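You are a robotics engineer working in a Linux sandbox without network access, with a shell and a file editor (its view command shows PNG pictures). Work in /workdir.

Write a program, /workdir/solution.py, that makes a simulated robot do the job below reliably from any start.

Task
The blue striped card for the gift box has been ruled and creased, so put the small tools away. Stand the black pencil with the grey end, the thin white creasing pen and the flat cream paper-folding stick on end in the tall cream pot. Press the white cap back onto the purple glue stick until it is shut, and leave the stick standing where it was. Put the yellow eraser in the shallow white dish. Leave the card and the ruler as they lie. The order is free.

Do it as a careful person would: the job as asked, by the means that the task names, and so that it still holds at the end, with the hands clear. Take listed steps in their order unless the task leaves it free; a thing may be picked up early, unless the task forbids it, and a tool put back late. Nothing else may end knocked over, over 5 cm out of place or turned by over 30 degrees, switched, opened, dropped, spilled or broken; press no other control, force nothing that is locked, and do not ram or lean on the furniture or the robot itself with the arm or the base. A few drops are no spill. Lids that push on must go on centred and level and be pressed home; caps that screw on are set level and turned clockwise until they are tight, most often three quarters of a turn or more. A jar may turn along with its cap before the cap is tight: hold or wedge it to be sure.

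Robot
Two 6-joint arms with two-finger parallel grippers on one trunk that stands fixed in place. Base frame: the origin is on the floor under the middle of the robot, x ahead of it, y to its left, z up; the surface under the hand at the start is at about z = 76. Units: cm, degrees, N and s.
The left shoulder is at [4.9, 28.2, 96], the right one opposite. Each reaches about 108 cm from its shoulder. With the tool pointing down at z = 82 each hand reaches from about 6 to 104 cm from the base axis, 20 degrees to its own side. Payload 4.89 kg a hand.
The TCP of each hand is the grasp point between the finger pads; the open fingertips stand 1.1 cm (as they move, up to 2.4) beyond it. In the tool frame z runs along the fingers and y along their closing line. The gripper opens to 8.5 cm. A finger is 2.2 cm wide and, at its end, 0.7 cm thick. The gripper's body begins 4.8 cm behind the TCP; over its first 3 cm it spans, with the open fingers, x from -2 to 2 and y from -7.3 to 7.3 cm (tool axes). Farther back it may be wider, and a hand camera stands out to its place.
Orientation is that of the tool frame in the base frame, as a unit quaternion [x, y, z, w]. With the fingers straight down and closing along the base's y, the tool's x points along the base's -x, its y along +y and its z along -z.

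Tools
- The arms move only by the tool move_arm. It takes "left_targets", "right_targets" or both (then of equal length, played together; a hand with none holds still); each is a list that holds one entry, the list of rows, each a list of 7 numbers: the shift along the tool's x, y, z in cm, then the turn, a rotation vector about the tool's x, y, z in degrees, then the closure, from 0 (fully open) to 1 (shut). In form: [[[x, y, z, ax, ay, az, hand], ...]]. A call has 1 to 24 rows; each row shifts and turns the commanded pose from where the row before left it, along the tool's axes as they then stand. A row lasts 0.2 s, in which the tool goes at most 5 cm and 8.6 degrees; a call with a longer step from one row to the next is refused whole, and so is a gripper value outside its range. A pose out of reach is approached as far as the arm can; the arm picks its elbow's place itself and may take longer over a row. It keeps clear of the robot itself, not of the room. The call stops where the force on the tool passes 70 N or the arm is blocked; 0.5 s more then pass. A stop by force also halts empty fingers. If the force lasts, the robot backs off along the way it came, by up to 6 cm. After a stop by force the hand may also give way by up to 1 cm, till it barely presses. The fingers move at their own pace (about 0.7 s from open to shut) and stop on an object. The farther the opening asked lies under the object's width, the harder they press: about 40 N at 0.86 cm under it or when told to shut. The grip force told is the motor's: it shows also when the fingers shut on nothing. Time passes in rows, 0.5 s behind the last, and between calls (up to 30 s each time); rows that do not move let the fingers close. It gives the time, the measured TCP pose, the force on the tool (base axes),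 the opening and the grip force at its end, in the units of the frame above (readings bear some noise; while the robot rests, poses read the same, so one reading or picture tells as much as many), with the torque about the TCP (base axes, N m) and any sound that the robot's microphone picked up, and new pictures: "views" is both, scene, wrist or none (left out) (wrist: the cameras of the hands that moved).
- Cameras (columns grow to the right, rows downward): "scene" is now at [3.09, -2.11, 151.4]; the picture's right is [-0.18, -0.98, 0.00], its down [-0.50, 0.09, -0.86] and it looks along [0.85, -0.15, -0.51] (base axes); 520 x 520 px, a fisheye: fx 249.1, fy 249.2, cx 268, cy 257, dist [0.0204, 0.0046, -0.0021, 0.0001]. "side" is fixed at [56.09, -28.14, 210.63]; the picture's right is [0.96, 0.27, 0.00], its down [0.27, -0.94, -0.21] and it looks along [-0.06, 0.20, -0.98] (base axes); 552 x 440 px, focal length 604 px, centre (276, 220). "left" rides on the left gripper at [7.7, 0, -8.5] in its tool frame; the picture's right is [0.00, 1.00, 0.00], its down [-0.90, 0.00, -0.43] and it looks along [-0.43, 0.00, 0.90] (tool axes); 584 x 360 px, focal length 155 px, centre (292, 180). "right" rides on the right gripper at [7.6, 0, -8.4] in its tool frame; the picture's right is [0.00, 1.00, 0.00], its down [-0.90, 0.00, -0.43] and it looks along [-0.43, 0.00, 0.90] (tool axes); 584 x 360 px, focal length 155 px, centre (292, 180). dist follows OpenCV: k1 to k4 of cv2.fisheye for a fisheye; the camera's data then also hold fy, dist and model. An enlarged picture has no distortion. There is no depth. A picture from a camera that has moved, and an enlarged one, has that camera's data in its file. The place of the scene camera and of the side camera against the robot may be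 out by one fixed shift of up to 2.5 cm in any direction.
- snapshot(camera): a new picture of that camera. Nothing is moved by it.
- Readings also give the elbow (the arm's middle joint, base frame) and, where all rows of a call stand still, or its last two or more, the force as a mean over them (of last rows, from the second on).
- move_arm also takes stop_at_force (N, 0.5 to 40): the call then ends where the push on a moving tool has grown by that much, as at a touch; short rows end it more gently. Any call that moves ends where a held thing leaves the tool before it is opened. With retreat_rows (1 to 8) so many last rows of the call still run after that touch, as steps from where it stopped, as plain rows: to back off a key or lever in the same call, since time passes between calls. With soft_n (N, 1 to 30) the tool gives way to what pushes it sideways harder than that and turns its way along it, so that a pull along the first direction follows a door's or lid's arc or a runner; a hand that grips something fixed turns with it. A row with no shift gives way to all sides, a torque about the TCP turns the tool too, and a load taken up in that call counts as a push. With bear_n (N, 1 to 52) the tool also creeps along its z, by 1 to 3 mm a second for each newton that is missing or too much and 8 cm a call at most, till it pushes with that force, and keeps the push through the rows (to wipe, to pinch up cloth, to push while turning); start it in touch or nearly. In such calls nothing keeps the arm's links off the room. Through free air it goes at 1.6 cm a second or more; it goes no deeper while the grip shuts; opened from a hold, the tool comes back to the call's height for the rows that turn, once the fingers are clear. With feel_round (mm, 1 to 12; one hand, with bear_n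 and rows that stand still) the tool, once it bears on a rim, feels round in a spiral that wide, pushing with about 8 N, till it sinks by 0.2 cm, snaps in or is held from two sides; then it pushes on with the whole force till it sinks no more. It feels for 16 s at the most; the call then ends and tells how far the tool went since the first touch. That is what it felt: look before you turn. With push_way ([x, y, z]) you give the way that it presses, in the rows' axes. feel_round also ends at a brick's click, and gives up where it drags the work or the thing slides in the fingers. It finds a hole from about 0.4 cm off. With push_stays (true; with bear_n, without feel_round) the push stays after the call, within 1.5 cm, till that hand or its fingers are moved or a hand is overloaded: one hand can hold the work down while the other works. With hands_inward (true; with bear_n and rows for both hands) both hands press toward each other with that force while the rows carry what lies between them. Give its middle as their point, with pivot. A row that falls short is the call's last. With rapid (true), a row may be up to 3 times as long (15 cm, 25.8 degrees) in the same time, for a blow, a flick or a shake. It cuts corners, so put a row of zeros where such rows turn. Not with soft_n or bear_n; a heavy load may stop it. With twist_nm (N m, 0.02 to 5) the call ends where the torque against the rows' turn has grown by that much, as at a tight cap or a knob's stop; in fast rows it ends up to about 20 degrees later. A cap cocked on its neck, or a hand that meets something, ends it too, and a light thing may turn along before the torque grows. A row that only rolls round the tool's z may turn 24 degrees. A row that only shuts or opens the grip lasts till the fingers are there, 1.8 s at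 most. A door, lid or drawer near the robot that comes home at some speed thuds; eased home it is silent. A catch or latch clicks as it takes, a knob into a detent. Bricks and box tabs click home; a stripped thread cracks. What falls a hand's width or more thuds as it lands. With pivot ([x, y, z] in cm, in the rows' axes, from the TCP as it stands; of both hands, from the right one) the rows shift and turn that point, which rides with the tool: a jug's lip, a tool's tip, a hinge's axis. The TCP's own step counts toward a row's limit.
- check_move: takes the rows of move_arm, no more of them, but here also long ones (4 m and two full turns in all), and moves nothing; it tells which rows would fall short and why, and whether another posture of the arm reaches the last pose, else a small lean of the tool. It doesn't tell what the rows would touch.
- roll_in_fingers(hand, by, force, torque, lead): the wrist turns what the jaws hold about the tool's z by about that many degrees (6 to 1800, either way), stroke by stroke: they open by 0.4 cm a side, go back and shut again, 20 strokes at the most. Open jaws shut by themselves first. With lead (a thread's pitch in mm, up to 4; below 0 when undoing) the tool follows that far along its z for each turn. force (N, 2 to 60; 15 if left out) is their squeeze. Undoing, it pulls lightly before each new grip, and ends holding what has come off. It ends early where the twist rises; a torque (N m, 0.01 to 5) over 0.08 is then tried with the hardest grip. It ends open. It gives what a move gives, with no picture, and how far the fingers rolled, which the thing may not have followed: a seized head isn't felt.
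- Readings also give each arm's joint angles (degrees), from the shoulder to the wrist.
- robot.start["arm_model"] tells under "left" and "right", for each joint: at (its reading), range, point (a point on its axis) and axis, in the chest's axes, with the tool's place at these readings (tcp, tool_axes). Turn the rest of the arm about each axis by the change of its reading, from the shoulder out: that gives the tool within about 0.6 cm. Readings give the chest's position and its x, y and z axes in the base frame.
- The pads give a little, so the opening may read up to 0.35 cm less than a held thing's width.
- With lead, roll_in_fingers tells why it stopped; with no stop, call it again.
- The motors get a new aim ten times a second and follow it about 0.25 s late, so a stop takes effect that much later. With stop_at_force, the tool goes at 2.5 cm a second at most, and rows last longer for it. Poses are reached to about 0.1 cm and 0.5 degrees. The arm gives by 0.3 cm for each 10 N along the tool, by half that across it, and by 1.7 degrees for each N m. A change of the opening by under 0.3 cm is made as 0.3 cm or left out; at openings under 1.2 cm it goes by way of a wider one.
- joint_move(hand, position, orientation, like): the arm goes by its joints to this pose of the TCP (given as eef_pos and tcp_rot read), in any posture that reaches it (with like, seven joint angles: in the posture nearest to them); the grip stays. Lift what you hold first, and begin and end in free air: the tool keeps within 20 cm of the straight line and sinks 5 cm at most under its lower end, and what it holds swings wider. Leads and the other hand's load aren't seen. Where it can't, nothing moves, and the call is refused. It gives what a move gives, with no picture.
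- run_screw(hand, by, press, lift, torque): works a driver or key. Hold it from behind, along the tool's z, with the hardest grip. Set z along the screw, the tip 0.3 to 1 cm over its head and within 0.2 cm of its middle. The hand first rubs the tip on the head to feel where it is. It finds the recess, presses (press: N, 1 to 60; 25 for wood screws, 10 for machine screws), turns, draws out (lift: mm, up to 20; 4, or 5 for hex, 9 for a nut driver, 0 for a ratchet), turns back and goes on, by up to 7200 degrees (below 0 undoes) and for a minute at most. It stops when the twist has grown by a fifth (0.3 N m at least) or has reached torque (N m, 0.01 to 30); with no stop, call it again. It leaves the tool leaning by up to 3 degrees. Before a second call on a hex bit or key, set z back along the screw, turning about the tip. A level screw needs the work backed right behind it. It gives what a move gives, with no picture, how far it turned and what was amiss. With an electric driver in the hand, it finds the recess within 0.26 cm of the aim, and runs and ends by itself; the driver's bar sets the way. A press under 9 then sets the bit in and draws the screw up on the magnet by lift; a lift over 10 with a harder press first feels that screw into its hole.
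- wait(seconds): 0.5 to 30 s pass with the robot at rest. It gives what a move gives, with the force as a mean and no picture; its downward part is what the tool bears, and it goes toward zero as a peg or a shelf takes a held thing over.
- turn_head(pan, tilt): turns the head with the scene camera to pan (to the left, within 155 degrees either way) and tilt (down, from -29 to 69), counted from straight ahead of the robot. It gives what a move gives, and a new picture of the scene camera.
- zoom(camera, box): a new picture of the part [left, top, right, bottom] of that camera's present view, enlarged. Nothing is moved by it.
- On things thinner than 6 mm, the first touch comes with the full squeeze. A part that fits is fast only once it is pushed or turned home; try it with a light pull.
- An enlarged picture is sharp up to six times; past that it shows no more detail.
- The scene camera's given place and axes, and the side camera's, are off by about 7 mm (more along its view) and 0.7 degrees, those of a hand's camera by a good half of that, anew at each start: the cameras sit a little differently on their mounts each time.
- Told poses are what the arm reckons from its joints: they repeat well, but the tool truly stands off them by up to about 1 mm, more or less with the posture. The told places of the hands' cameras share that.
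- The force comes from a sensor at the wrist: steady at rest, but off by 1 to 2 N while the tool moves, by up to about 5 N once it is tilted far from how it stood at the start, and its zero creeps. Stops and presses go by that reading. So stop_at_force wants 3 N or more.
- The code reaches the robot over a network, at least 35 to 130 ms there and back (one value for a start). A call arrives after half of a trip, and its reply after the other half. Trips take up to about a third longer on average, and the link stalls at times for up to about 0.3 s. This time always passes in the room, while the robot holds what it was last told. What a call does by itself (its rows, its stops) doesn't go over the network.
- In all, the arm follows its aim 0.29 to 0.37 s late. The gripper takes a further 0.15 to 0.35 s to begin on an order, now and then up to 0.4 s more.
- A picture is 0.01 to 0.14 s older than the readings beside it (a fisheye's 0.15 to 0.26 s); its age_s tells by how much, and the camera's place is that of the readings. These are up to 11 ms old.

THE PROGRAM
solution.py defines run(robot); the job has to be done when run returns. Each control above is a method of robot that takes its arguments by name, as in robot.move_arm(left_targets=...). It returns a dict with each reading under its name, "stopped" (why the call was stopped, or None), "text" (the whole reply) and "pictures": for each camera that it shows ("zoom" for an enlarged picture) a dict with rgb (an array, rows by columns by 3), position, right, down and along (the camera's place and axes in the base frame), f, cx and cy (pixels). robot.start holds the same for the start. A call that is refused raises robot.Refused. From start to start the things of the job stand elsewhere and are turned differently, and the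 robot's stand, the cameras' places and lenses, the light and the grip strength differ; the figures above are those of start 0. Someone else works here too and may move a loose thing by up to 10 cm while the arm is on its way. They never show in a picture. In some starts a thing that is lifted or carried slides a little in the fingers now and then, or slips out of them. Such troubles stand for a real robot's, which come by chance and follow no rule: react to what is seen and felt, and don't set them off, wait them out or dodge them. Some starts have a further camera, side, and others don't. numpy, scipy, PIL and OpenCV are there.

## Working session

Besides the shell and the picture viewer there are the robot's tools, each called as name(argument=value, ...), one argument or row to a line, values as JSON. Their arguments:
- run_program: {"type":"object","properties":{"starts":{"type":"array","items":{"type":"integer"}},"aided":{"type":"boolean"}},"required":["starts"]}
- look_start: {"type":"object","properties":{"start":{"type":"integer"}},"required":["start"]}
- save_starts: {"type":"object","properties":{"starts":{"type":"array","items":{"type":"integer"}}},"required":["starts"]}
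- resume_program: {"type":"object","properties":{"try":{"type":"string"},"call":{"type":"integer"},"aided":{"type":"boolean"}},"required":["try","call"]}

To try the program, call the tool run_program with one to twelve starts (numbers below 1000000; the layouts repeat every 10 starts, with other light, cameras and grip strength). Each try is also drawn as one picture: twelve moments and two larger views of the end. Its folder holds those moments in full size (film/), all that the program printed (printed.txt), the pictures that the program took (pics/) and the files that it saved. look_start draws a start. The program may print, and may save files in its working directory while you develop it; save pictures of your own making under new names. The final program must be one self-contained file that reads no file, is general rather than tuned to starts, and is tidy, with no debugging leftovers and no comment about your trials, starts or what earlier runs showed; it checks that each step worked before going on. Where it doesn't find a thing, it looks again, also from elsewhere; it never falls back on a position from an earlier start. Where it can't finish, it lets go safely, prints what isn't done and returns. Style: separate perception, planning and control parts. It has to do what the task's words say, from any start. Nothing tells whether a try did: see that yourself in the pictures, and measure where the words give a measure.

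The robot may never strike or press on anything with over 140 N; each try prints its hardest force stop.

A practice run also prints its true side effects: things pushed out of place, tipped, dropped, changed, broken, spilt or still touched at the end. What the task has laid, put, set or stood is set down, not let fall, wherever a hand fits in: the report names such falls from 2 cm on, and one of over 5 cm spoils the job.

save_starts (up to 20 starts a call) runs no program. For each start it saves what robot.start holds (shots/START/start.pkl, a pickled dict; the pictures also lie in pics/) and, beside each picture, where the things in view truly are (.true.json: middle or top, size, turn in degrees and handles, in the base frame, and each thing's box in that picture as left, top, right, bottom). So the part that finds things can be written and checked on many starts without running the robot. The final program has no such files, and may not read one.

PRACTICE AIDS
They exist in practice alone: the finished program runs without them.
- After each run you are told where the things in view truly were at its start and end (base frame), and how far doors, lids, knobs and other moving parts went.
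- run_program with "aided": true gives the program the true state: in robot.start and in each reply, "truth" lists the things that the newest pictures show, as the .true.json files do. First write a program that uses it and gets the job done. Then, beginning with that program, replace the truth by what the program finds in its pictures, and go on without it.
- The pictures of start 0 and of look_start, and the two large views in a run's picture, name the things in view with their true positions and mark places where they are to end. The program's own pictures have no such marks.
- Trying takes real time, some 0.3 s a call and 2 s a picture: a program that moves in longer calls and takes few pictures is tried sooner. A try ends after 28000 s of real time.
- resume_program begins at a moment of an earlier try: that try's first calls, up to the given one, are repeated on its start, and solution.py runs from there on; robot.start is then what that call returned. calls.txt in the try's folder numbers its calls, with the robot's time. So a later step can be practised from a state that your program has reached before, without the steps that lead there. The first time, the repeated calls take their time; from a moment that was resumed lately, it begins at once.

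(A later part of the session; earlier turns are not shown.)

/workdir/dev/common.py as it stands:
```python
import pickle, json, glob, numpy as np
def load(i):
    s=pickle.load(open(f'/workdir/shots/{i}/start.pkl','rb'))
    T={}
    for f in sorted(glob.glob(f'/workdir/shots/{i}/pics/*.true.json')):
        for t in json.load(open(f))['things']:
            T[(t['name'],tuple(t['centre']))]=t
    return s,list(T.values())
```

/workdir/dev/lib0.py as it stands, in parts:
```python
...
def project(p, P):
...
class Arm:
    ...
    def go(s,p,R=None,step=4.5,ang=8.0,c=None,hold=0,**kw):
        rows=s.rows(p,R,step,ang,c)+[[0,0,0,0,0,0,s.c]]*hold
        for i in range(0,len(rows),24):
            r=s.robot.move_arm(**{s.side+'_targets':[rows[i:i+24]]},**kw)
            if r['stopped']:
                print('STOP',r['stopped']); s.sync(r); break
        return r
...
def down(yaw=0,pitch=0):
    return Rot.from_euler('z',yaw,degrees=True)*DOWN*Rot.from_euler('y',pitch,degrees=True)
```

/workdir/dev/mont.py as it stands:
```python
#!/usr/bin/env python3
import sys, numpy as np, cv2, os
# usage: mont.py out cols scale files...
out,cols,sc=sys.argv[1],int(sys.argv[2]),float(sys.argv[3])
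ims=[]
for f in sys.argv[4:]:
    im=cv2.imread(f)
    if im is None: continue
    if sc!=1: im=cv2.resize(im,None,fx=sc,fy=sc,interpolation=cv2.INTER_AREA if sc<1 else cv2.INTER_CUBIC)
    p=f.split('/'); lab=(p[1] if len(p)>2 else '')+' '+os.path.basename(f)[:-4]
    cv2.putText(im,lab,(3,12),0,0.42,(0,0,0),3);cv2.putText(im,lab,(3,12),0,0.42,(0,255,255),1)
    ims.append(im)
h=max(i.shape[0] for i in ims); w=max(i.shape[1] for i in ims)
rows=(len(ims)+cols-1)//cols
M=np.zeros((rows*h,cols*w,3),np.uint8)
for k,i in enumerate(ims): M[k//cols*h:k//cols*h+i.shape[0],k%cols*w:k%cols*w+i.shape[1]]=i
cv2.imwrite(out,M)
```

View /workdir/dev/a.png

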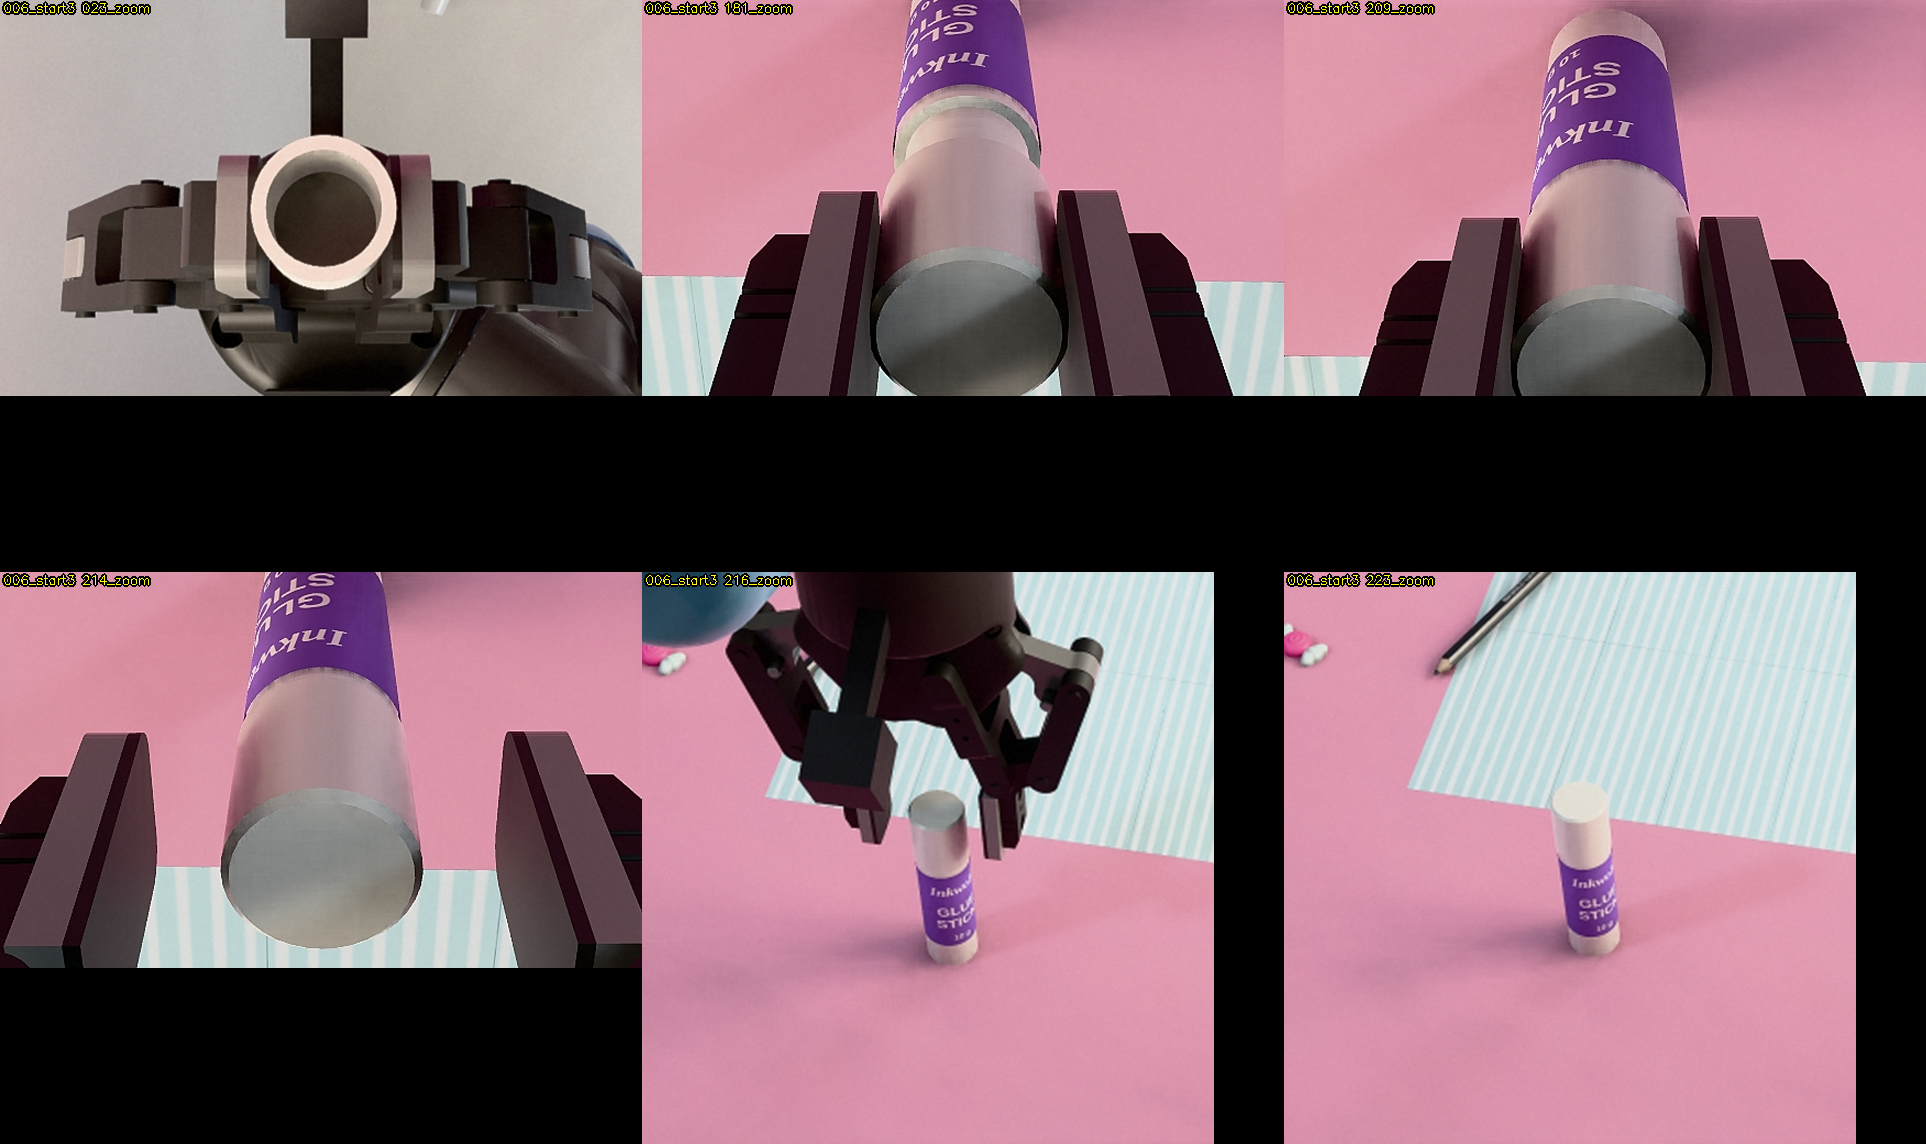

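```bash
cd /workdir; cat dev/lib0.py > solution.py; cat >> solution.py <<'E'
def run(robot):
    log=[]
    T={t['name']:t for t in robot.start['truth']}
    def say(tag,r):
        for t in r.get('truth',[]): T[t['name']]=t
        extra=[l[:30] for l in r['text'].split('\n') if not l.startswith(('left_','right_','chest','head','clock','left joints'))]
        print(tag,r['left_eef_pos'],'F',r['left_wrist_force'],r['left_grip_force'],extra,[(T[n]['centre'],T[n]['tilt']) for n in('glue stick cap','glue stick')])
    sc=robot.turn_head(pan=10,tilt=55)['pictures']['scene']
    def shot(tag,P,h=30):
        r=robot.snapshot(camera='left'); u,v=project(r['pictures']['left'],P)[0]
        z=robot.zoom(camera='left',box=[int(u-h),int(v-h),int(u+h),int(v+h)]); z['pose']=robot.wait(seconds=0.5); log.append((tag,z))
    L=Arm(robot,'left')
    r=L.go([50,15,100],down(),hold=1); shot('open',L.p,50)
    c=np.array(T['glue stick cap']['centre']); g=np.array(T['glue stick']['centre'])
    L.go([c[0],c[1],90],c=0.5);L.go([c[0],c[1],83],c=0.5,hold=2); shot('caphover',c)
    say('down',L.go([c[0],c[1],79.2],step=1,hold=1))
    L.go(L.p,c=1,hold=5)
    L.go([c[0],c[1],88],step=2)
    say('over',L.go([g[0],g[1],88],step=3,hold=2)); shot('over',L.p-[0,0,3.5])
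    lip=np.array([-0.9,0,3.2])
    def at(dx,dz,th,**kw):
        R=down(0,th)
        return L.go(np.array([g[0]+0.87+dx,g[1],83.4+dz])-R.apply(lip),R,**kw)
    say('tilt',at(0.5,0.6,20,ang=4))
    say('dip',at(0.5,-0.2,20,step=0.15,stop_at_force=3))
    say('slide',at(-0.2,-0.2,20,step=0.08,stop_at_force=3)); shot('hooked',L.p-[0,0,3.5])
    for th in (15,10,5,0): say('turn',at(-0.2,-0.2,th,ang=1.3,stop_at_force=3))
    say('in',at(-0.1,-0.7,0,step=0.1,stop_at_force=3))
    r=at(0.03,-1.3,0,step=0.1,stop_at_force=3); say('in',r)
    if not r['stopped']:
        say('press',at(0.03,-2.4,0,step=0.1,hold=2))
    say('relax',L.go(L.p+[0,0,0.6],step=0.3)); L.go(L.p,c=0.5,hold=3)
    say('up',L.go(L.p+[0,0,5]));shot('done',g+[0,0,2])
    pickle.dump(log,open('log.pkl','wb'))
    print(' '*3000)
E
```

```text
(no output)
```

run_program(
  starts=[3,5,8],
  aided=true,
)

```text
start 3: the program ran to its end; ended at 46 s after 36 calls; force stops 0; side effects: none; picture: runs/007_start3/film.png
truly, at the start (base frame, cm): graphite pencil middle [76.5, 29.2, 76.4], turned 158.0 degrees; brush pot middle [50.1, -4.9, 80.5], turned -156.0 degrees; creasing pen middle [64.8, -13.9, 76.5], turned -45.0 degrees; paper burnisher middle [70.3, 6.3, 76.3], turned 10.0 degrees; glue stick middle [55.5, 21.1, 79.7], turned -47.0 degrees; eraser middle [88.9, -8.7, 76.5], turned 43.0 degrees; bead dish middle [53.1, -36.3, 77.9], turned 126.0 degrees; gift tag middle [67.0, -26.0, 76.0], its own corners [[62.3, -23.4, 76.0], [62.8, -29.4, 76.0], [71.7, -28.6, 76.0], [71.2, -22.6, 76.0]], 100% lying open; glue stick cap middle [48.0, 10.0, 77.2], turned -90.0 degrees; gift tag middle [66.5, -35.5, 76.0], its own corners [[62.4, -32.0, 76.0], [61.7, -37.9, 76.0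], [70.6, -39.0, 76.0], [71.3, -33.1, 76.0]], 100% lying open; wooden star middle [82.4, -28.0, 76.2], turned -90.0 degrees; star stamp middle [79.0, -38.0, 79.0], turned -98.0 degrees; ink pad lid middle [67.4, -48.0, 77.7], turned to -0.0 degrees (shut 0.0, open 150.0); ink pad middle [67.5, -48.0, 76.7], turned -90.0 degrees; wrapped sweet middle [93.5, -19.5, 76.6], turned -105.0 degrees; striped card middle [77.5, 20.4, 76.0], its own corners [[62.5, 31.4, 76.0], [62.3, 10.0, 76.0], [92.0, 9.6, 76.0], [92.2, 31.1, 76.0]], 100% lying open
truly, at the end (base frame, cm): graphite pencil middle [76.5, 29.2, 76.4], turned 158.0 degrees; brush pot middle [50.1, -4.9, 80.5], turned -156.0 degrees; creasing pen middle [64.8, -13.9, 76.5], turned -45.0 degrees; paper burnisher middle [70.3, 6.3, 76.3], turned 10.0 degrees; glue stick middle [55.4, 21.2, 79.7], turned -46.0 degrees; eraser middle [88.9, -8.7, 76.5], turned 43.0 degrees; bead dish middle [53.1, -36.3, 77.9], turned 126.0 degrees; glue stick cap middle [55.4, 21.2, 83.1], turned -90.0 degrees; striped card middle [77.5, 20.4, 76.0], its own corners [[62.5, 31.4, 76.0], [62.3, 10.0, 76.0], [92.0, 9.6, 76.0], [92.2, 31.1, 76.0]], 100% lying open; bonbon charm middle [70.4, 39.0, 76.3], turned -117.0 degrees; gift tag middle [67.0, -26.0, 76.0], its own corners [[62.3, -23.4, 76.0], [62.8, -29.4, 76.0], [71.7, -28.6, 76.0], [71.2, -22.6, 76.0]], 100% lying open; gift tag middle [66.5, -35.5, 76.0], its own corners [[62.4, -32.0, 76.0], [61.7, -37.9, 76.0], [70.6, -39.0, 76.0], [71.3, -33.1, 76.0]], 100% lying open; wooden star middle [82.4, -28.0, 76.2], turned -90.0 degrees; star stamp middle [79.0, -38.0, 79.0], turned -98.0 degrees; ink pad lid middle [67.4, -48.0, 77.7], turned to -0.0 degrees (shut 0.0,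 open 150.0); ink pad middle [67.5, -48.0, 76.7], turned -90.0 degrees
truly, parts that move: ink pad lid turns from 0 (shut) to 150 (open) degrees: -0 at the start, -0 to -0 on the way, -0 at the end

start 5: the program ran to its end; ended at 47 s after 36 calls; force stops 0; side effects: none; picture: runs/007_start5/film.png
truly, at the start (base frame, cm): graphite pencil middle [74.1, 15.9, 76.4], turned 157.0 degrees; brush pot middle [66.2, -24.9, 80.5], turned 78.0 degrees; creasing pen middle [75.2, -36.2, 76.5], turned -80.0 degrees; paper burnisher middle [75.7, -11.2, 76.3], turned -160.0 degrees; glue stick middle [61.1, -2.5, 79.7], turned -138.0 degrees; eraser middle [65.9, -9.5, 76.5], turned 75.0 degrees; bead dish middle [41.7, -13.1, 77.9], turned -38.0 degrees; gift tag middle [67.0, -36.0, 76.0], its own corners [[62.2, -33.4, 76.0], [62.8, -39.4, 76.0], [71.7, -38.6, 76.0], [71.2, -32.6, 76.0]], 100% lying open; gift tag middle [66.5, -45.5, 76.0], its own corners [[62.4, -42.0, 76.0], [61.7, -47.9, 76.0], [70.6, -49.0, 76.0], [71.3, -43.1, 76.0]], 100% lying open; glue stick cap middle [48.0, 0.0, 77.2], turned -90.0 degrees; star stamp middle [79.0, -48.0, 79.0], turned -98.0 degrees; wooden star middle [82.4, -38.0, 76.2], turned -90.0 degrees; ink pad lid middle [67.4, -58.0, 77.7], turned to -0.0 degrees (shut 0.0, open 150.0); ink pad middle [67.5, -58.0, 76.7], turned -90.0 degrees
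truly, at the end (base frame, cm): graphite pencil middle [74.1, 15.9, 76.4], turned 157.0 degrees; brush pot middle [66.2, -24.9, 80.5], turned 78.0 degrees; creasing pen middle [75.2, -36.2, 76.5], turned -80.0 degrees; paper burnisher middle [75.7, -11.2, 76.3], turned -160.0 degrees; glue stick middle [61.2, -2.5, 79.7], turned -135.0 degrees; eraser middle [65.9, -9.5, 76.5], turned 75.0 degrees; bead dish middle [41.7, -13.1, 77.9], turned -38.0 degrees; glue stick cap middle [61.2, -2.5, 83.1], turned -90.0 degrees; striped card middle [77.5, 10.4, 76.0], its own corners [[62.5, 21.4, 76.0], [62.3, 0.0, 76.0], [92.0, -0.4, 76.0], [92.2, 21.1, 76.0]], 100% lying open; starfish charm middle [89.0, -6.4, 76.4], turned -90.0 degrees; bonbon charm middle [89.3, -11.0, 76.3], turned -144.0 degrees; bonbon charm middle [70.4, 29.0, 76.3], turned -117.0 degrees; gift tag middle [67.0, -36.0, 76.0], its own corners [[62.2, -33.4, 76.0], [62.8, -39.4, 76.0], [71.7, -38.6, 76.0], [71.2, -32.6, 76.0]], 100% lying open; gift tag middle [66.5, -45.5, 76.0], its own corners [[62.4, -42.0, 76.0], [61.7, -47.9, 76.0], [70.6, -49.0, 76.0], [71.3, -43.1, 76.0]], 100% lying open; ribbon middle [97.6, 9.5, 76.1], its own corners [[95.5, 25.8, 76.4], [96.6, -6.7, 76.2], [98.4, -6.8, 76.2], [97.2, 25.7, 76.1]], 100% lying open; star stamp middle [79.0, -48.0, 79.0], turned -98.0 degrees
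truly, parts that move: ink pad lid turns from 0 (shut) to 150 (open) degrees: -0 at the start, -0 to -0 on the way, -0 at the end

start 8: the program ran to its end; ended at 47 s after 36 calls; force stops 0; side effects: none; picture: runs/007_start8/film.png
truly, at the start (base frame, cm): graphite pencil middle [66.0, 22.8, 76.4], turned 170.0 degrees; brush pot middle [47.9, -6.8, 80.5], turned 55.0 degrees; creasing pen middle [64.3, -5.4, 76.5], turned -101.0 degrees; paper burnisher middle [74.2, -17.7, 76.3], turned 85.0 degrees; glue stick middle [42.7, 29.3, 79.7], turned 169.0 degrees; eraser middle [71.0, 6.3, 76.5], turned -15.0 degrees; bead dish middle [42.0, -32.8, 77.9], turned 151.0 degrees; glue stick cap middle [48.0, 10.0, 77.2], turned -90.0 degrees; gift tag middle [67.0, -26.0, 76.0], its own corners [[62.3, -23.4, 76.0], [62.8, -29.4, 76.0], [71.7, -28.6, 76.0], [71.2, -22.6, 76.0]], 100% lying open; gift tag middle [66.5, -35.5, 76.0], its own corners [[62.4, -32.0, 76.0], [61.7, -37.9, 76.0], [70.6, -39.0, 76.0], [71.3, -33.1, 76.0]], 100% lying open; bonbon charm middle [70.4, 39.0, 76.3], turned -117.0 degrees; striped card middle [77.5, 20.4, 76.0], its own corners [[62.5, 31.4, 76.0], [62.3, 10.0, 76.0], [92.0, 9.6, 76.0], [92.2, 31.1, 76.0]], 100% lying open; star stamp middle [79.0, -38.0, 79.0], turned -98.0 degrees; ink pad lid middle [67.4, -48.0, 77.7], turned to -0.0 degrees (shut 0.0, open 150.0); ink pad middle [67.5, -48.0, 76.7], turned -90.0 degrees; wooden star middle [82.4, -28.0, 76.2], turned -90.0 degrees
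truly, at the end (base frame, cm): graphite pencil middle [66.0, 22.8, 76.4], turned 170.0 degrees; brush pot middle [47.9, -6.8, 80.5], turned 55.0 degrees; creasing pen middle [64.3, -5.4, 76.5], turned -101.0 degrees; paper burnisher middle [74.2, -17.7, 76.3], turned 85.0 degrees; glue stick middle [42.7, 29.2, 79.7], turned 170.0 degrees; eraser middle [71.0, 6.3, 76.5], turned -15.0 degrees; bead dish middle [42.0, -32.8, 77.9], turned 151.0 degrees; glue stick cap middle [42.7, 29.2, 83.1], turned -90.0 degrees; bonbon charm middle [70.4, 39.0, 76.3], turned -117.0 degrees; striped card middle [77.5, 20.4, 76.0], its own corners [[62.5, 31.4, 76.0], [62.3, 10.0, 76.0], [92.0, 9.6, 76.0], [92.2, 31.1, 76.0]], 100% lying open; gift tag middle [67.0, -26.0, 76.0], its own corners [[62.3, -23.4, 76.0], [62.8, -29.4, 76.0], [71.7, -28.6, 76.0], [71.2, -22.6, 76.0]], 100% lying open; gift tag middle [66.5, -35.5, 76.0], its own corners [[62.4, -32.0, 76.0], [61.7, -37.9, 76.0], [70.6, -39.0, 76.0], [71.3, -33.1, 76.0]], 100% lying open; star stamp middle [79.0, -38.0, 79.0], turned -98.0 degrees; ink pad lid middle [67.4, -48.0, 77.7], turned to -0.0 degrees (shut 0.0, open 150.0); ruler middle [47.0, 70.0, 76.1], turned -90.0 degrees; ink pad middle [67.5, -48.0, 76.7], turned -90.0 degrees
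truly, parts that move: ink pad lid turns from 0 (shut) to 150 (open) degrees: -0 at the start, -0 to -0 on the way, -0 at the end
```

```bash
cd /workdir; for i in 3 5; do grep -v '^ *$' runs/007_start$i/printed.txt | cut -c1-150|sed -n 2,12p; done; grep press runs/007_start8/printed.txt
```

```text
over [55.48, 21.13, 88.06] F [0.1, -0.5, -0.3] 19.6 [] [([55.4, 21.2, 86.1], 0), ([55.5, 21.1, 79.7], 0)]
tilt [57.13, 21.12, 87.35] F [0.8, -0.4, 0.2] 19.4 [] [([56.4, 21.2, 85.5], 20), ([55.5, 21.1, 79.7], 0)]
dip [57.12, 21.13, 86.49] F [0.6, 0.1, -0.2] 20.2 [] [([56.4, 21.2, 84.7], 20), ([55.5, 21.1, 79.7], 0)]
slide [56.49, 21.16, 86.52] F [0.7, 0.2, -0.3] 19.8 [] [([55.8, 21.2, 84.7], 20), ([55.4, 21.2, 79.7], 2)]
turn [56.16, 21.1, 86.47] F [1.3, -0.2, 0.2] 20.0 [] [([55.6, 21.2, 84.6], 15), ([55.4, 21.2, 79.7], 2)]
turn [55.86, 21.05, 86.48] F [1.0, -0.3, 0.2] 19.8 [] [([55.5, 21.2, 84.5], 10), ([55.4, 21.1, 79.7], 2)]
turn [55.6, 21.14, 86.47] F [0.6, -0.3, -0.4] 20.5 [] [([55.4, 21.2, 84.5], 5), ([55.4, 21.2, 79.8], 2)]
turn [55.31, 21.09, 86.33] F [0.8, -0.4, 0.4] 19.5 [] [([55.3, 21.2, 84.4], 0), ([55.5, 21.1, 79.7], 3)]
in [55.42, 21.08, 85.92] F [0.8, -0.1, 1.0] 20.2 [] [([55.4, 21.2, 83.9], 0), ([55.5, 21.1, 79.7], 2)]
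in [55.53, 21.09, 85.25] F [0.4, -0.1, 0.7] 19.8 [] [([55.5, 21.2, 83.3], 0), ([55.5, 21.2, 79.7], 0)]
press [55.67, 21.03, 84.74] F [-0.7, 0.4, 14.1] 19.8 ['heard: snap'] [([55.6, 21.2, 83.1], 1), ([55.6, 21.2, 79.7], 1)]
over [61.05, -2.43, 87.96] F [0.3, -0.2, 0.1] 20.7 [] [([61.1, -2.4, 86.0], 0), ([61.1, -2.5, 79.7], 0)]
tilt [62.65, -2.47, 87.3] F [0.0, 0.1, -0.6] 21.0 [] [([62.0, -2.5, 85.5], 20), ([61.1, -2.5, 79.7], 0)]
dip [62.66, -2.45, 86.45] F [0.0, 0.1, -0.3] 20.9 [] [([62.0, -2.4, 84.6], 20), ([61.1, -2.5, 79.7], 0)]
slide [62.01, -2.47, 86.37] F [-0.2, -0.1, -0.6] 21.0 [] [([61.4, -2.5, 84.6], 20), ([61.0, -2.5, 79.7], 1)]
turn [61.74, -2.49, 86.38] F [0.3, 0.4, -0.7] 20.7 [] [([61.3, -2.5, 84.5], 15), ([60.9, -2.5, 79.7], 1)]
turn [61.39, -2.48, 86.44] F [0.4, 0.1, -0.1] 21.1 [] [([61.1, -2.5, 84.5], 10), ([60.9, -2.6, 79.7], 2)]
turn [61.18, -2.51, 86.38] F [0.9, -0.1, -0.4] 20.4 [] [([61.1, -2.5, 84.5], 5), ([61.0, -2.6, 79.7], 2)]
turn [60.83, -2.47, 86.35] F [0.4, -0.2, 0.1] 20.9 [] [([60.9, -2.5, 84.4], 0), ([61.0, -2.6, 79.7], 2)]
in [60.93, -2.48, 85.88] F [0.3, 0.0, 0.2] 20.9 [] [([61.0, -2.5, 84.0], 0), ([61.0, -2.5, 79.7], 1)]
in [61.14, -2.45, 85.2] F [-0.3, 0.4, 0.5] 21.3 [] [([61.2, -2.5, 83.3], 0), ([61.1, -2.5, 79.7], 0)]
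press [61.23, -2.5, 84.87] F [-0.4, 0.3, 15.1] 21.0 ['heard: snap'] [([61.3, -2.5, 83.1], 1), ([61.2, -2.5, 79.7], 1)]
press [42.77, 29.28, 84.79] F [-0.5, 0.7, 16.3] 26.8 ['heard: snap'] [([42.8, 29.2, 83.1], 1), ([42.8, 29.3, 79.7], 1)]
```

```bash
mkdir -p /workdir/dev/parts; cd /workdir/dev/parts
cat > 0_head.py <<'E'
"""Put the small craft tools away and shut the glue stick.

Perception finds the things in the hand cameras' pictures by their colours and
fits their shapes to the edges. Planning picks an arm, grasps and paths that
stay in reach and clear of everything. Control moves the arms, and the job runs
the steps, checking each one and trying again where it did not work.

Units are cm, degrees and N. A hand pose is (x, y, z, yaw, pitch): the fingers
close along a level line, and at pitch 0 they point straight down.
"""
import itertools
from collections import Counter, namedtuple
from dataclasses import dataclass, field, replace

import cv2
import numpy as np
from scipy.spatial.transform import Rotation

E
cat > 1_things.py <<'E'
# ----------------------------------------------------------------------------
# Things and frames
# ----------------------------------------------------------------------------

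UP = np.array([0.0, 0.0, 1.0])
NOMINAL_DESK = 76.0
FINGERTIP = 2.44
FINGER_HALF_WIDTH = 1.1
FULL_GAP = 8.5

Size = namedtuple("Size", "length width thickness")
SIZES = {
    "pencil": Size(15.3, 0.75, 0.72),
    "pen": Size(13.6, 1.0, 1.0),
    "folding stick": Size(14.3, 2.0, 0.6),
    "eraser": Size(4.6, 1.9, 1.1),
    "cap": Size(2.5, 2.26, 2.26),
    "glue stick": Size(7.4, 2.1, 2.1),
    "pot": Size(9.0, 6.3, 6.3),
    "dish": Size(3.7, 10.2, 10.2),
}
RODS = ("folding stick", "pen", "pencil")
POT_BORE = 2.7
POT_FLOOR = 0.7
DISH_FLOOR = 0.5
CAP_BORE = 0.9
NECK_RADIUS = 0.87
CAP_TRAVEL = 1.6


def unit(v):
    return v / np.maximum(np.linalg.norm(v, axis=-1, keepdims=True), 1e-9)


def wrap(angle):
    return (angle + 180.0) % 360.0 - 180.0


def level(yaw):
    """The level unit vector (or vectors) with this heading."""
    yaw = np.radians(yaw)
    return np.stack([np.cos(yaw), np.sin(yaw), np.zeros_like(yaw)], axis=-1)


def heading(v):
    return np.degrees(np.arctan2(v[..., 1], v[..., 0]))


def tool_axes(yaw, pitch):
    """The matrix (or matrices) whose columns are the tool's x, y and z."""
    yaw, pitch = np.broadcast_arrays(np.asarray(yaw, float), np.radians(pitch))
    ahead, sin, cos = level(yaw), np.sin(pitch)[..., None], np.cos(pitch)[..., None]
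    return np.stack([sin * UP - cos * ahead, level(yaw + 90.0), -sin * ahead - cos * UP], axis=-1)


def pose_with(tool_point, place, yaw, pitch):
    """The hand pose that brings a point of the tool frame to a place."""
    return np.r_[place - tool_axes(yaw, pitch) @ tool_point, yaw, pitch]


def shifted(pose, shift):
    return pose + np.r_[shift, 0.0, 0.0]


def at_height(pose, z):
    return shifted(pose, (z - pose[2]) * UP)


@dataclass(frozen=True)
class Thing:
    """A thing's middle, the direction of its length (to its point or top) and of its width."""
    name: str
    centre: np.ndarray
    axis: np.ndarray
    across: np.ndarray

    @classmethod
    def along(cls, name, centre, axis):
        """The thing with its width level."""
        return cls(name, np.asarray(centre, float), axis, level(heading(axis) + 90.0))

    @property
    def size(self):
        return SIZES[self.name]

    @property
    def foot(self):
        return self.centre - self.axis * self.size.length / 2

    @property
    def top(self):
        return self.centre + self.axis * self.size.length / 2

    @property
    def upright(self):
        return self.axis[2] > 0.9

    def in_tool(self, origin, axes):
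        return Thing(self.name, (self.centre - origin) @ axes, self.axis @ axes, self.across @ axes)

    def in_base(self, origin, axes):
        return Thing(self.name, origin + axes @ self.centre, axes @ self.axis, axes @ self.across)


@dataclass
class World:
    """What is known of the desk: its height and right edge, the job's things, and other clutter."""
    desk: float = NOMINAL_DESK
    right_edge: float = -50.0
    things: dict = field(default_factory=dict)
    clutter: np.ndarray = field(default_factory=lambda: np.zeros((0, 3)))


E
cat > 3_planning.py <<'E'
# ----------------------------------------------------------------------------
# Planning
# ----------------------------------------------------------------------------

SAFE_HEIGHT = 21.0
HOVER = 4.0
REST = {"left": np.array([42.0, 30.0, 128.0, 0.0, -22.0]),
        "right": np.array([42.0, -30.0, 128.0, 0.0, -22.0])}
YAWS = np.arange(-180.0, 180.0, 15.0)
UNUSABLE = 1e3

Grasp = namedtuple("Grasp", "side pose gap")
Insertion = namedtuple("Insertion", "yaw lean foot")


class Kinematics:
    """Closed-form joint angles of one arm in its elbow-up posture."""

    def __init__(self, model, chest):
        points, axes = np.array(model["point"]) + chest, np.array(model["axis"])
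        normal = axes[1]
        spans = np.diff(points, axis=0)
        spans = np.linalg.norm(spans - np.outer(spans @ normal, normal), axis=1)
        self.base = points[0]
        self.upper_arm, self.forearm, self.wrist = spans[2], spans[3], spans[5]
        self.offset = (points[6] - points[0]) @ normal
        self.hand = np.linalg.norm(np.array(model["tcp"]) + chest - points[6])
        self.sense = np.sign(axes[0][2])
        self.limits = np.delete(np.array(model["range"]), 2, axis=0)

    def solve(self, poses):
        """Joint angles, the angle left to the nearest limit, and points along the arm's links."""
        axes = tool_axes(poses[:, 3], poses[:, 4])
        x, z = axes[..., 0], axes[..., 2]
        hub = poses[:, :3] - self.hand * z - self.base
        sine = self.offset / np.maximum(np.hypot(hub[:, 0], hub[:, 1]), abs(self.offset))
        swing = heading(hub) - np.degrees(np.arcsin(sine))
        out, normal = level(swing), level(swing + 90.0)
        link = unit(np.cross(z, normal))
        knuckle = hub - self.wrist * link
        wrist = knuckle - self.offset * normal
        reach = np.linalg.norm(wrist, axis=1)
        bend = np.arccos(np.clip((reach ** 2 - self.upper_arm ** 2 - self.forearm ** 2)
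                                 / (2 * self.upper_arm * self.forearm), -1, 1))
        lean = (np.arctan2(np.sum(wrist * out, 1), wrist[:, 2])
                - np.arctan2(self.forearm * np.sin(bend), self.upper_arm + self.forearm * np.cos(bend)))
        flex = lean + bend + np.arctan2(link[:, 2], np.sum(link * out, 1))
        sideways = np.degrees(np.arcsin(np.sum(z * normal, 1)))
        roll = np.arctan2(np.sum(np.cross(x, link) * z, 1), -np.sum(link * x, 1))
        joints = np.c_[self.sense * swing, np.degrees(np.c_[lean, bend, flex]),
                       90.0 - self.sense * sideways, self.sense * np.degrees(roll)]
        slack = np.c_[joints - self.limits[:, 0], self.limits[:, 1] - joints,
                      75.0 - np.abs(sideways), joints[:, 2] - 12.0, 50.0 - 90.0 * np.abs(sine)].min(axis=1)
        elbow = self.upper_arm * (np.sin(lean)[:, None] * out + np.cos(lean)[:, None] * UP)
        links = [hub, knuckle, (knuckle + wrist) / 2]
        links += [wrist + share * (elbow - wrist) for share in np.linspace(0, 1, 7)]
        return joints, slack, np.stack(links, axis=1) + self.base


LINK_RADIUS = 6.0


def hand_spheres(gap):
    """Spheres (x, y, z, radius) in the tool frame that cover the gripper and its camera."""
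    half = gap / 2
    finger = [(x, half + 0.37, 2.05, 0.4) for x in (-0.7, 0.0, 0.7)]
    finger += [(x, half + 0.68, z, 0.72) for x in (-0.45, 0.45) for z in (1.1, 0.1, -0.9)]
    finger += [(0, half + 1.7, -2.9, 1.7), (0, 0.55 * half + 3.0, -5.2, 1.8), (0, 4.9, -7.4, 2.0),
               (0, 1.5, -7.0, 2.3), (0, 2.0, -9.0, 2.3)]
    body = [(0, 0, z, 4.3) for z in (-12.5, -16.5, -20.5)]
    body += [(-4.3, 0, -9.9, 2.1), (-4.3, 0, -11.5, 2.1), (7.95, 0, -10.2, 2.4), (5.0, 0, -11.8, 1.3)]
    return np.vstack([finger, np.array(finger) * [1, -1, 1, 1], body])


def thing_spheres(thing):
    """Spheres that fill a slim thing."""
    length, width, thickness = thing.size
    if thing.name in ("cap", "glue stick"):
        length += 0.4 * thickness
    steps = np.linspace(-0.5, 0.5, int(2 * length / thickness)) * (length - thickness)
    lanes = np.linspace(-0.5, 0.5, 3) * (width - thickness) if width > 1.5 * thickness else [0.0]
    return np.array([[*(thing.centre + step * thing.axis + lane * thing.across), thickness / 2]
                     for step in steps for lane in lanes])


def distance_to(thing, points):
    """How far points lie from a thing's surface; the pot and the dish are hollow."""
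    length, width, thickness = thing.size
    offset = points - thing.centre
    along = offset @ thing.axis
    offset = offset - along[..., None] * thing.axis
    if thing.name in RODS or thing.name == "eraser":
        play = (width - thickness) / 2
        offset = offset - np.clip(offset @ thing.across, -play, play)[..., None] * thing.across
        beyond = np.maximum(np.abs(along) - (length - thickness) / 2, 0)
        return np.hypot(np.linalg.norm(offset, axis=-1), beyond) - thickness / 2
    aside, beyond = np.linalg.norm(offset, axis=-1) - width / 2, np.abs(along) - length / 2
    if thing.name in ("pot", "dish"):
        aside = np.maximum(aside, -aside - (SIZES["pot"].width / 2 - POT_BORE))
    return np.hypot(np.maximum(aside, 0), np.maximum(beyond, 0)) + np.minimum(np.maximum(aside, beyond), 0)


def carried(poses, points):
    """Points of the tool frame at each of the poses."""
    return poses[:, None, :3] + np.einsum("nij,kj->nki", tool_axes(poses[:, 3], poses[:, 4]), points[:, :3])


def hanging_end(held):
    """The free end of a held rod and the direction to it, in the tool frame."""
    way = held.axis * np.sign(held.axis[0])
    return held.centre + way * held.size.length / 2, way


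def pitch_to_hang(way):
    """The pitch at which this direction of the tool frame points straight down."""
    return -np.degrees(np.arctan2(way[0], way[2]))


def insertion_pose(held, pot, insertion, height):
    """The hand pose with the rod's end on the insertion line, at a height above the pot's foot."""
    end, way = hanging_end(held)
    slope = np.tan(np.radians(insertion.lean)) * level(insertion.yaw)
    place = pot.foot + insertion.foot + height * UP + (height - POT_FLOOR) * slope
    return pose_with(end, place, insertion.yaw, pitch_to_hang(way) + insertion.lean)


def capping_pose(held, stick, yaw, aside, height, tilt):
    """The hand pose that puts the low inner lip of the tilted cap beside the stick's top edge."""
    pitch = pitch_to_hang(-held.axis)
    lip = held.foot + CAP_BORE * level(yaw) @ tool_axes(yaw, pitch)
    return pose_with(lip, stick.top + (NECK_RADIUS + aside) * level(yaw) + height * UP, yaw, pitch + tilt)


class Planner:
    """Chooses grasps, places and paths by reach and by clearance."""

    def __init__(self, start, world, arms):
        chest = np.array(start["chest position"])
        self.kinematics = {side: Kinematics(start["arm_model"][side], chest) for side in arms}
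        self.world, self.arms = world, arms

    def clearance(self, side, poses, gap, held=None, ignore=()):
        """For each pose: the joint angles, their slack, and the free room round hand, load and arm."""
        joints, slack, links = self.kinematics[side].solve(poses)
        spheres = hand_spheres(gap)
        if held is not None:
            spheres = np.vstack([spheres, thing_spheres(held)[::2]])
            ignore = (*ignore, held.name)
        points = np.concatenate([carried(poses, spheres), links], axis=1)
        radii = np.r_[spheres[:, 3], np.full(links.shape[1], LINK_RADIUS)]
        room = np.where(radii > 1.2, points[..., 2] - self.world.desk, np.inf)
        room[:, len(spheres):] -= SIZES["pot"].length
        room = np.minimum(room, points[..., 1] - self.world.right_edge)
        for name, thing in self.world.things.items():
            if name not in ignore:
                room = np.minimum(room, distance_to(thing, points))
        bulky = radii > 1.2
        for *centre, radius in self.resting_arm("left" if side == "right" else "right"):
            room[:, bulky] = np.minimum(room[:, bulky], np.linalg.norm(points[:, bulky] - centre, axis=-1) - radius)
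        return joints, slack, (room - radii).min(axis=1)

    def resting_arm(self, side):
        """Spheres round an arm in its rest pose."""
        pose = REST[side][None]
        hand = carried(pose, np.array([[0, 0, -3.0], [2.0, 0, -10.0], [0, 0, -17.0]]))[0]
        links = self.kinematics[side].solve(pose)[2][0]
        return [(*centre, 9.5) for centre in hand] + [(*centre, LINK_RADIUS + 2.0) for centre in links]

    def costs(self, side, sequences, gap, held=None, ignore=()):
        """The cost of each sequence of poses: low where it is easy to reach and well clear."""
        sequences = np.array(sequences)
        poses = sequences.reshape(-1, 5)
        joints, slack, room = self.clearance(side, poses, gap, held, ignore)
        cost = (3.0 / np.clip(room, 0.1, 4.0) + 30.0 / np.clip(slack, 1.0, 30.0) + np.abs(joints[:, 5]) / 300.0
                + self.clutter_cost(poses, gap) + UNUSABLE * ((slack < 4.0) | (room < 0.1)))
        return cost.reshape(sequences.shape[:2]).max(axis=1)

    def clutter_cost(self, poses, gap):
        """A cost for coming near places that other things may fill."""
        if not len(self.world.clutter):
            return np.zeros(len(poses))
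        spheres = hand_spheres(gap)
        room = cKDTree(self.world.clutter).query(carried(poses, spheres), distance_upper_bound=6.0)[0]
        return 2.0 * np.clip(1.5 - (room - spheres[:, 3]).min(axis=1), 0, None)

    def grasp_options(self, thing):
        """Poses that grasp a thing, each with a cost for how well it suits the next step."""
        floor = self.world.desk + 0.1
        yaw = heading(thing.axis)
        if thing.name in RODS:
            for sense, (pitch, cost) in itertools.product((1, -1), ((20, 0.0), (12, 0.7), (4, 2.5))):
                by_point = sense < 0 and thing.name != "folding stick"
                inset = {"pen": 2.5, "pencil": 2.2}[thing.name] if by_point else 1.5
                place = thing.centre - sense * thing.axis * (thing.size.length / 2 - inset)
                corner = [-FINGER_HALF_WIDTH, 0, FINGERTIP]
                yield (pose_with(corner, np.r_[place[:2], floor], yaw + 90 + 90 * sense, pitch),
                       cost + 0.8 * by_point + 0.3 * (sense < 0))
        elif thing.name == "eraser":
            for turn, pitch in itertools.product((0, 180), (0, -15, 15)):
                drop = FINGER_HALF_WIDTH * abs(np.sin(np.radians(pitch)))
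                place = np.r_[thing.centre[:2], floor + 0.15 + drop]
                yield pose_with([0, 0, FINGERTIP], place, yaw + turn, pitch), abs(pitch) / 10
        else:
            for turn in YAWS:
                yield pose_with([0, 0, FINGERTIP], thing.foot + 0.75 * UP, turn, 0), 0.0

    def grasps(self, thing, sides, options=None):
        """The usable grasps of a thing as (cost, grasp), the best first."""
        poses, extra = map(np.array, zip(*(options or self.grasp_options(thing))))
        sequences = [[pose, shifted(pose, HOVER * UP), shifted(pose, 2 * HOVER * UP)] for pose in poses]
        found = []
        for side, (play, tight) in itertools.product(sides, ((1.8, 0.0), (0.8, 1.0))):
            gap = thing.size.width + play
            costs = self.costs(side, sequences, gap, ignore=[thing.name]) + extra + tight
            costs += 2.0 * self.hidden(thing, np.array(sequences)[:, 1])
            found += [(cost, Grasp(side, pose, gap)) for cost, pose in zip(costs, poses) if cost < UNUSABLE]
        return sorted(found, key=lambda entry: entry[0])

    def hidden(self, thing, poses):
        """Whether another thing stands between the hand camera and this one."""
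        eyes = carried(poses, np.array([[7.7, 0, -8.5]]))
        sight = eyes + np.linspace(0, 1, 20)[:, None] * (thing.centre - eyes)
        others = [other for other in self.world.things.values() if other.name != thing.name and other.upright]
        return np.any([distance_to(other, sight).min(axis=1) < 1.2 for other in others], axis=0)

    def insertions(self, side, held, pot, failed=()):
        """Straight ways for a held rod down into the pot, past its contents, as (cost, way)."""
        radius, play = held.size.thickness / 2, (held.size.width - held.size.thickness) / 2
        grid = np.array(list(itertools.product(YAWS, (3, 7, 11, 15, 19), np.arange(-1.5, 1.6, 0.5),
                                               np.arange(-1.8, 1.9, 0.3))))
        ahead, aside = level(grid[:, 0]), level(grid[:, 0] + 90.0)
        feet = grid[:, 2:3] * ahead + grid[:, 3:4] * aside
        slopes = UP + np.tan(np.radians(grid[:, 1:2])) * ahead
        line = pot.foot + POT_FLOOR * UP + feet[:, None] + np.arange(0.2, 14, 0.6)[:, None] * slopes[:, None]
        line = np.concatenate([line + lane * aside[:, None] for lane in {-play, 0.0, play}], axis=1)
        to_wall = POT_BORE - np.linalg.norm((line - pot.centre)[..., :2], axis=-1)
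        room = np.where(line[..., 2] < pot.top[2] + 0.5, to_wall, np.inf).min(axis=1) - radius
        cost = 1.0 / np.clip(room, 0.05, 0.7) + UNUSABLE * (room < 0.2) + (19 - grid[:, 1]) / 12
        for name in RODS:
            if name != held.name and name in self.world.things:
                room = distance_to(self.world.things[name], line).min(axis=1) - radius
                cost += 5.0 * np.clip(0.7 - room, 0, None)
        for way in failed:
            cost += 6.0 * np.clip(1.5 - np.linalg.norm(feet - way.foot, axis=1), 0, None)
        per_yaw = len(grid) // len(YAWS)
        best = (np.argsort(cost.reshape(len(YAWS), -1))[:, :10] + per_yaw * np.arange(len(YAWS))[:, None]).ravel()
        ways = [Insertion(grid[i, 0], grid[i, 1], feet[i]) for i in best]
        sequences = [[insertion_pose(held, pot, way, height) for height in (POT_FLOOR, 2.2, 4.0, 11.0)]
                     for way in ways]
        cost = cost[best] + 0.6 * self.costs(side, sequences, held.size.width + 0.8, ignore=[held.name])
        return [(cost[i], ways[i]) for i in np.argsort(cost) if cost[i] < UNUSABLE / 2]

    def yaws(self, side, poses_at, gap, ignore):
        """The usable headings for a step, as (cost, yaw); poses_at gives the step's poses at a heading."""
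        costs = self.costs(side, [poses_at(yaw) for yaw in YAWS], gap, ignore=ignore)
        costs += np.abs(wrap(YAWS - self.arms[side].pose[3])) / 200.0
        return [(costs[i], YAWS[i]) for i in np.argsort(costs) if costs[i] < UNUSABLE]

    def path(self, side, goal, held=None, ignore=(), start=None):
        """Waypoints up, across and down to the goal, as low as is clear; None if there are none."""
        arm = self.arms[side]
        start = arm.pose if start is None else start
        gap = arm.gap if held is None else held.size.width
        ends = self.clearance(side, np.array([start, goal]), gap, held, ignore)[2]
        turn = wrap(goal[3] - start[3])
        roomy = np.r_[60.0, np.sign(REST[side][1]) * 12.0]
        for detour, height, turn in itertools.product((False, True), (0, 10, 14, 18, SAFE_HEIGHT + 1, 28, 34),
                                                      (turn, turn - np.copysign(360.0, turn))):
            end = np.r_[goal[:3], start[3] + turn, goal[4]]
            top = max(self.world.desk + height, min(start[2], end[2]))
            across = [at_height(start, max(top, start[2])), at_height(end, max(top, end[2]))]
            if detour:
                across[1:1] = [np.r_[roomy, top, start[3], 0.0], np.r_[roomy, top, end[3], 0.0]]
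            waypoints = np.array([start, *across, end])
            legs = [np.linspace(a, b, 2 + int(np.linalg.norm((b - a) / [1.5, 1.5, 1.5, 6, 6])))
                    for a, b in zip(waypoints, waypoints[1:])]
            poses = np.vstack(legs)
            joints, slack, room = self.clearance(side, poses, gap, held, ignore)
            from_ends = np.linalg.norm(poses[:, None, :3] - waypoints[[0, -1], :3], axis=-1)
            needed = np.minimum(2.0, (ends - 0.3 + 0.2 * from_ends).min(axis=1))
            needed[:len(legs[0])] = min(0.3, ends[0] - 0.1)
            needed[-len(legs[-1]):] = min(0.3, ends[1] - 0.1)
            if np.all(room >= needed) and slack[1:].min() > 2.0 and np.abs(np.diff(joints, axis=0)).max() < 25.0:
                return list(waypoints[1:])
        return None


E
cat > 4_control.py <<'E'
# ----------------------------------------------------------------------------
# Control
# ----------------------------------------------------------------------------

class Setback(Exception):
    """A step did not work out and has to be begun anew."""


class Arm:
    """Moves one hand and keeps track of its commanded pose and its readings."""

    def __init__(self, robot, side):
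        self.robot, self.side = robot, side
        self.reply = robot.start
        self.aim, self.aim_axes = self.position, self.axes
        self.closure = 1.0 - min(self.gap / FULL_GAP, 1.0)
        self.held = None

    @property
    def position(self):
        return np.array(self.reply[f"{self.side}_eef_pos"], float)

    @property
    def axes(self):
        return Rotation.from_quat(self.reply[f"{self.side}_tcp_rot"]).as_matrix()

    @property
    def gap(self):
        return float(self.reply[f"{self.side}_finger_gap"])

    @property
    def push(self):
        """How hard the tool presses down."""
        return float(self.reply[f"{self.side}_wrist_force"][2])

    @property
    def pose(self):
        """The commanded hand pose."""
        x, y, z = self.aim_axes.T
        return np.r_[self.aim, heading(y) - 90.0, np.degrees(np.arctan2(x[2], -z[2]))]

    def heard(self, sound):
        return any(line.startswith("heard") and sound in line for line in self.reply["text"].splitlines())

    def move(self, *waypoints, step=4.0, turn=7.5, rest=0, touch=None):
        """Go through the waypoints. With a touch force given, tell whether a touch ended the move."""
        poses, last = [], self.pose
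        whole_turns = 360.0 * np.round((waypoints[0][3] - last[3]) / 360.0)
        last[3] += whole_turns
        for pose in waypoints:
            change = pose - last
            rows = max(np.linalg.norm(change[:3]) / step, np.linalg.norm(change[3:]) / turn)
            if rows > 0.002:
                shares = np.ones(int(np.ceil(rows)))
                if step > 1.0 and rows > 0.5:
                    shares = np.r_[0.4, shares, 0.3]
                poses += [last + share * change for share in np.cumsum(shares) / shares.sum()]
            last = pose
        poses += [last] * (rest or int(not poses))
        options = {} if touch is None else {"stop_at_force": touch}
        for chunk in np.array_split(np.array(poses), -(-len(poses) // 24)):
            stopped = self.send(chunk, options)
            if stopped and touch is not None and "force" in stopped:
                return True
            if stopped:
                raise Setback(f"the {self.side} arm stopped: {stopped}")
        return False

    def send(self, poses, options):
        """Run one call; tell why it ended early, if it did."""
        rows, position, axes = [], self.aim, self.aim_axes
        for pose in poses:
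            new_axes = tool_axes(pose[3], pose[4])
            turn = Rotation.from_matrix(axes.T @ new_axes).as_rotvec(degrees=True)
            rows.append([float(v) for v in (*((pose[:3] - position) @ axes), *turn, self.closure)])
            position, axes = pose[:3], new_axes
        self.reply = self.robot.move_arm(**{f"{self.side}_targets": [rows]}, **options)
        stopped = self.reply["stopped"]
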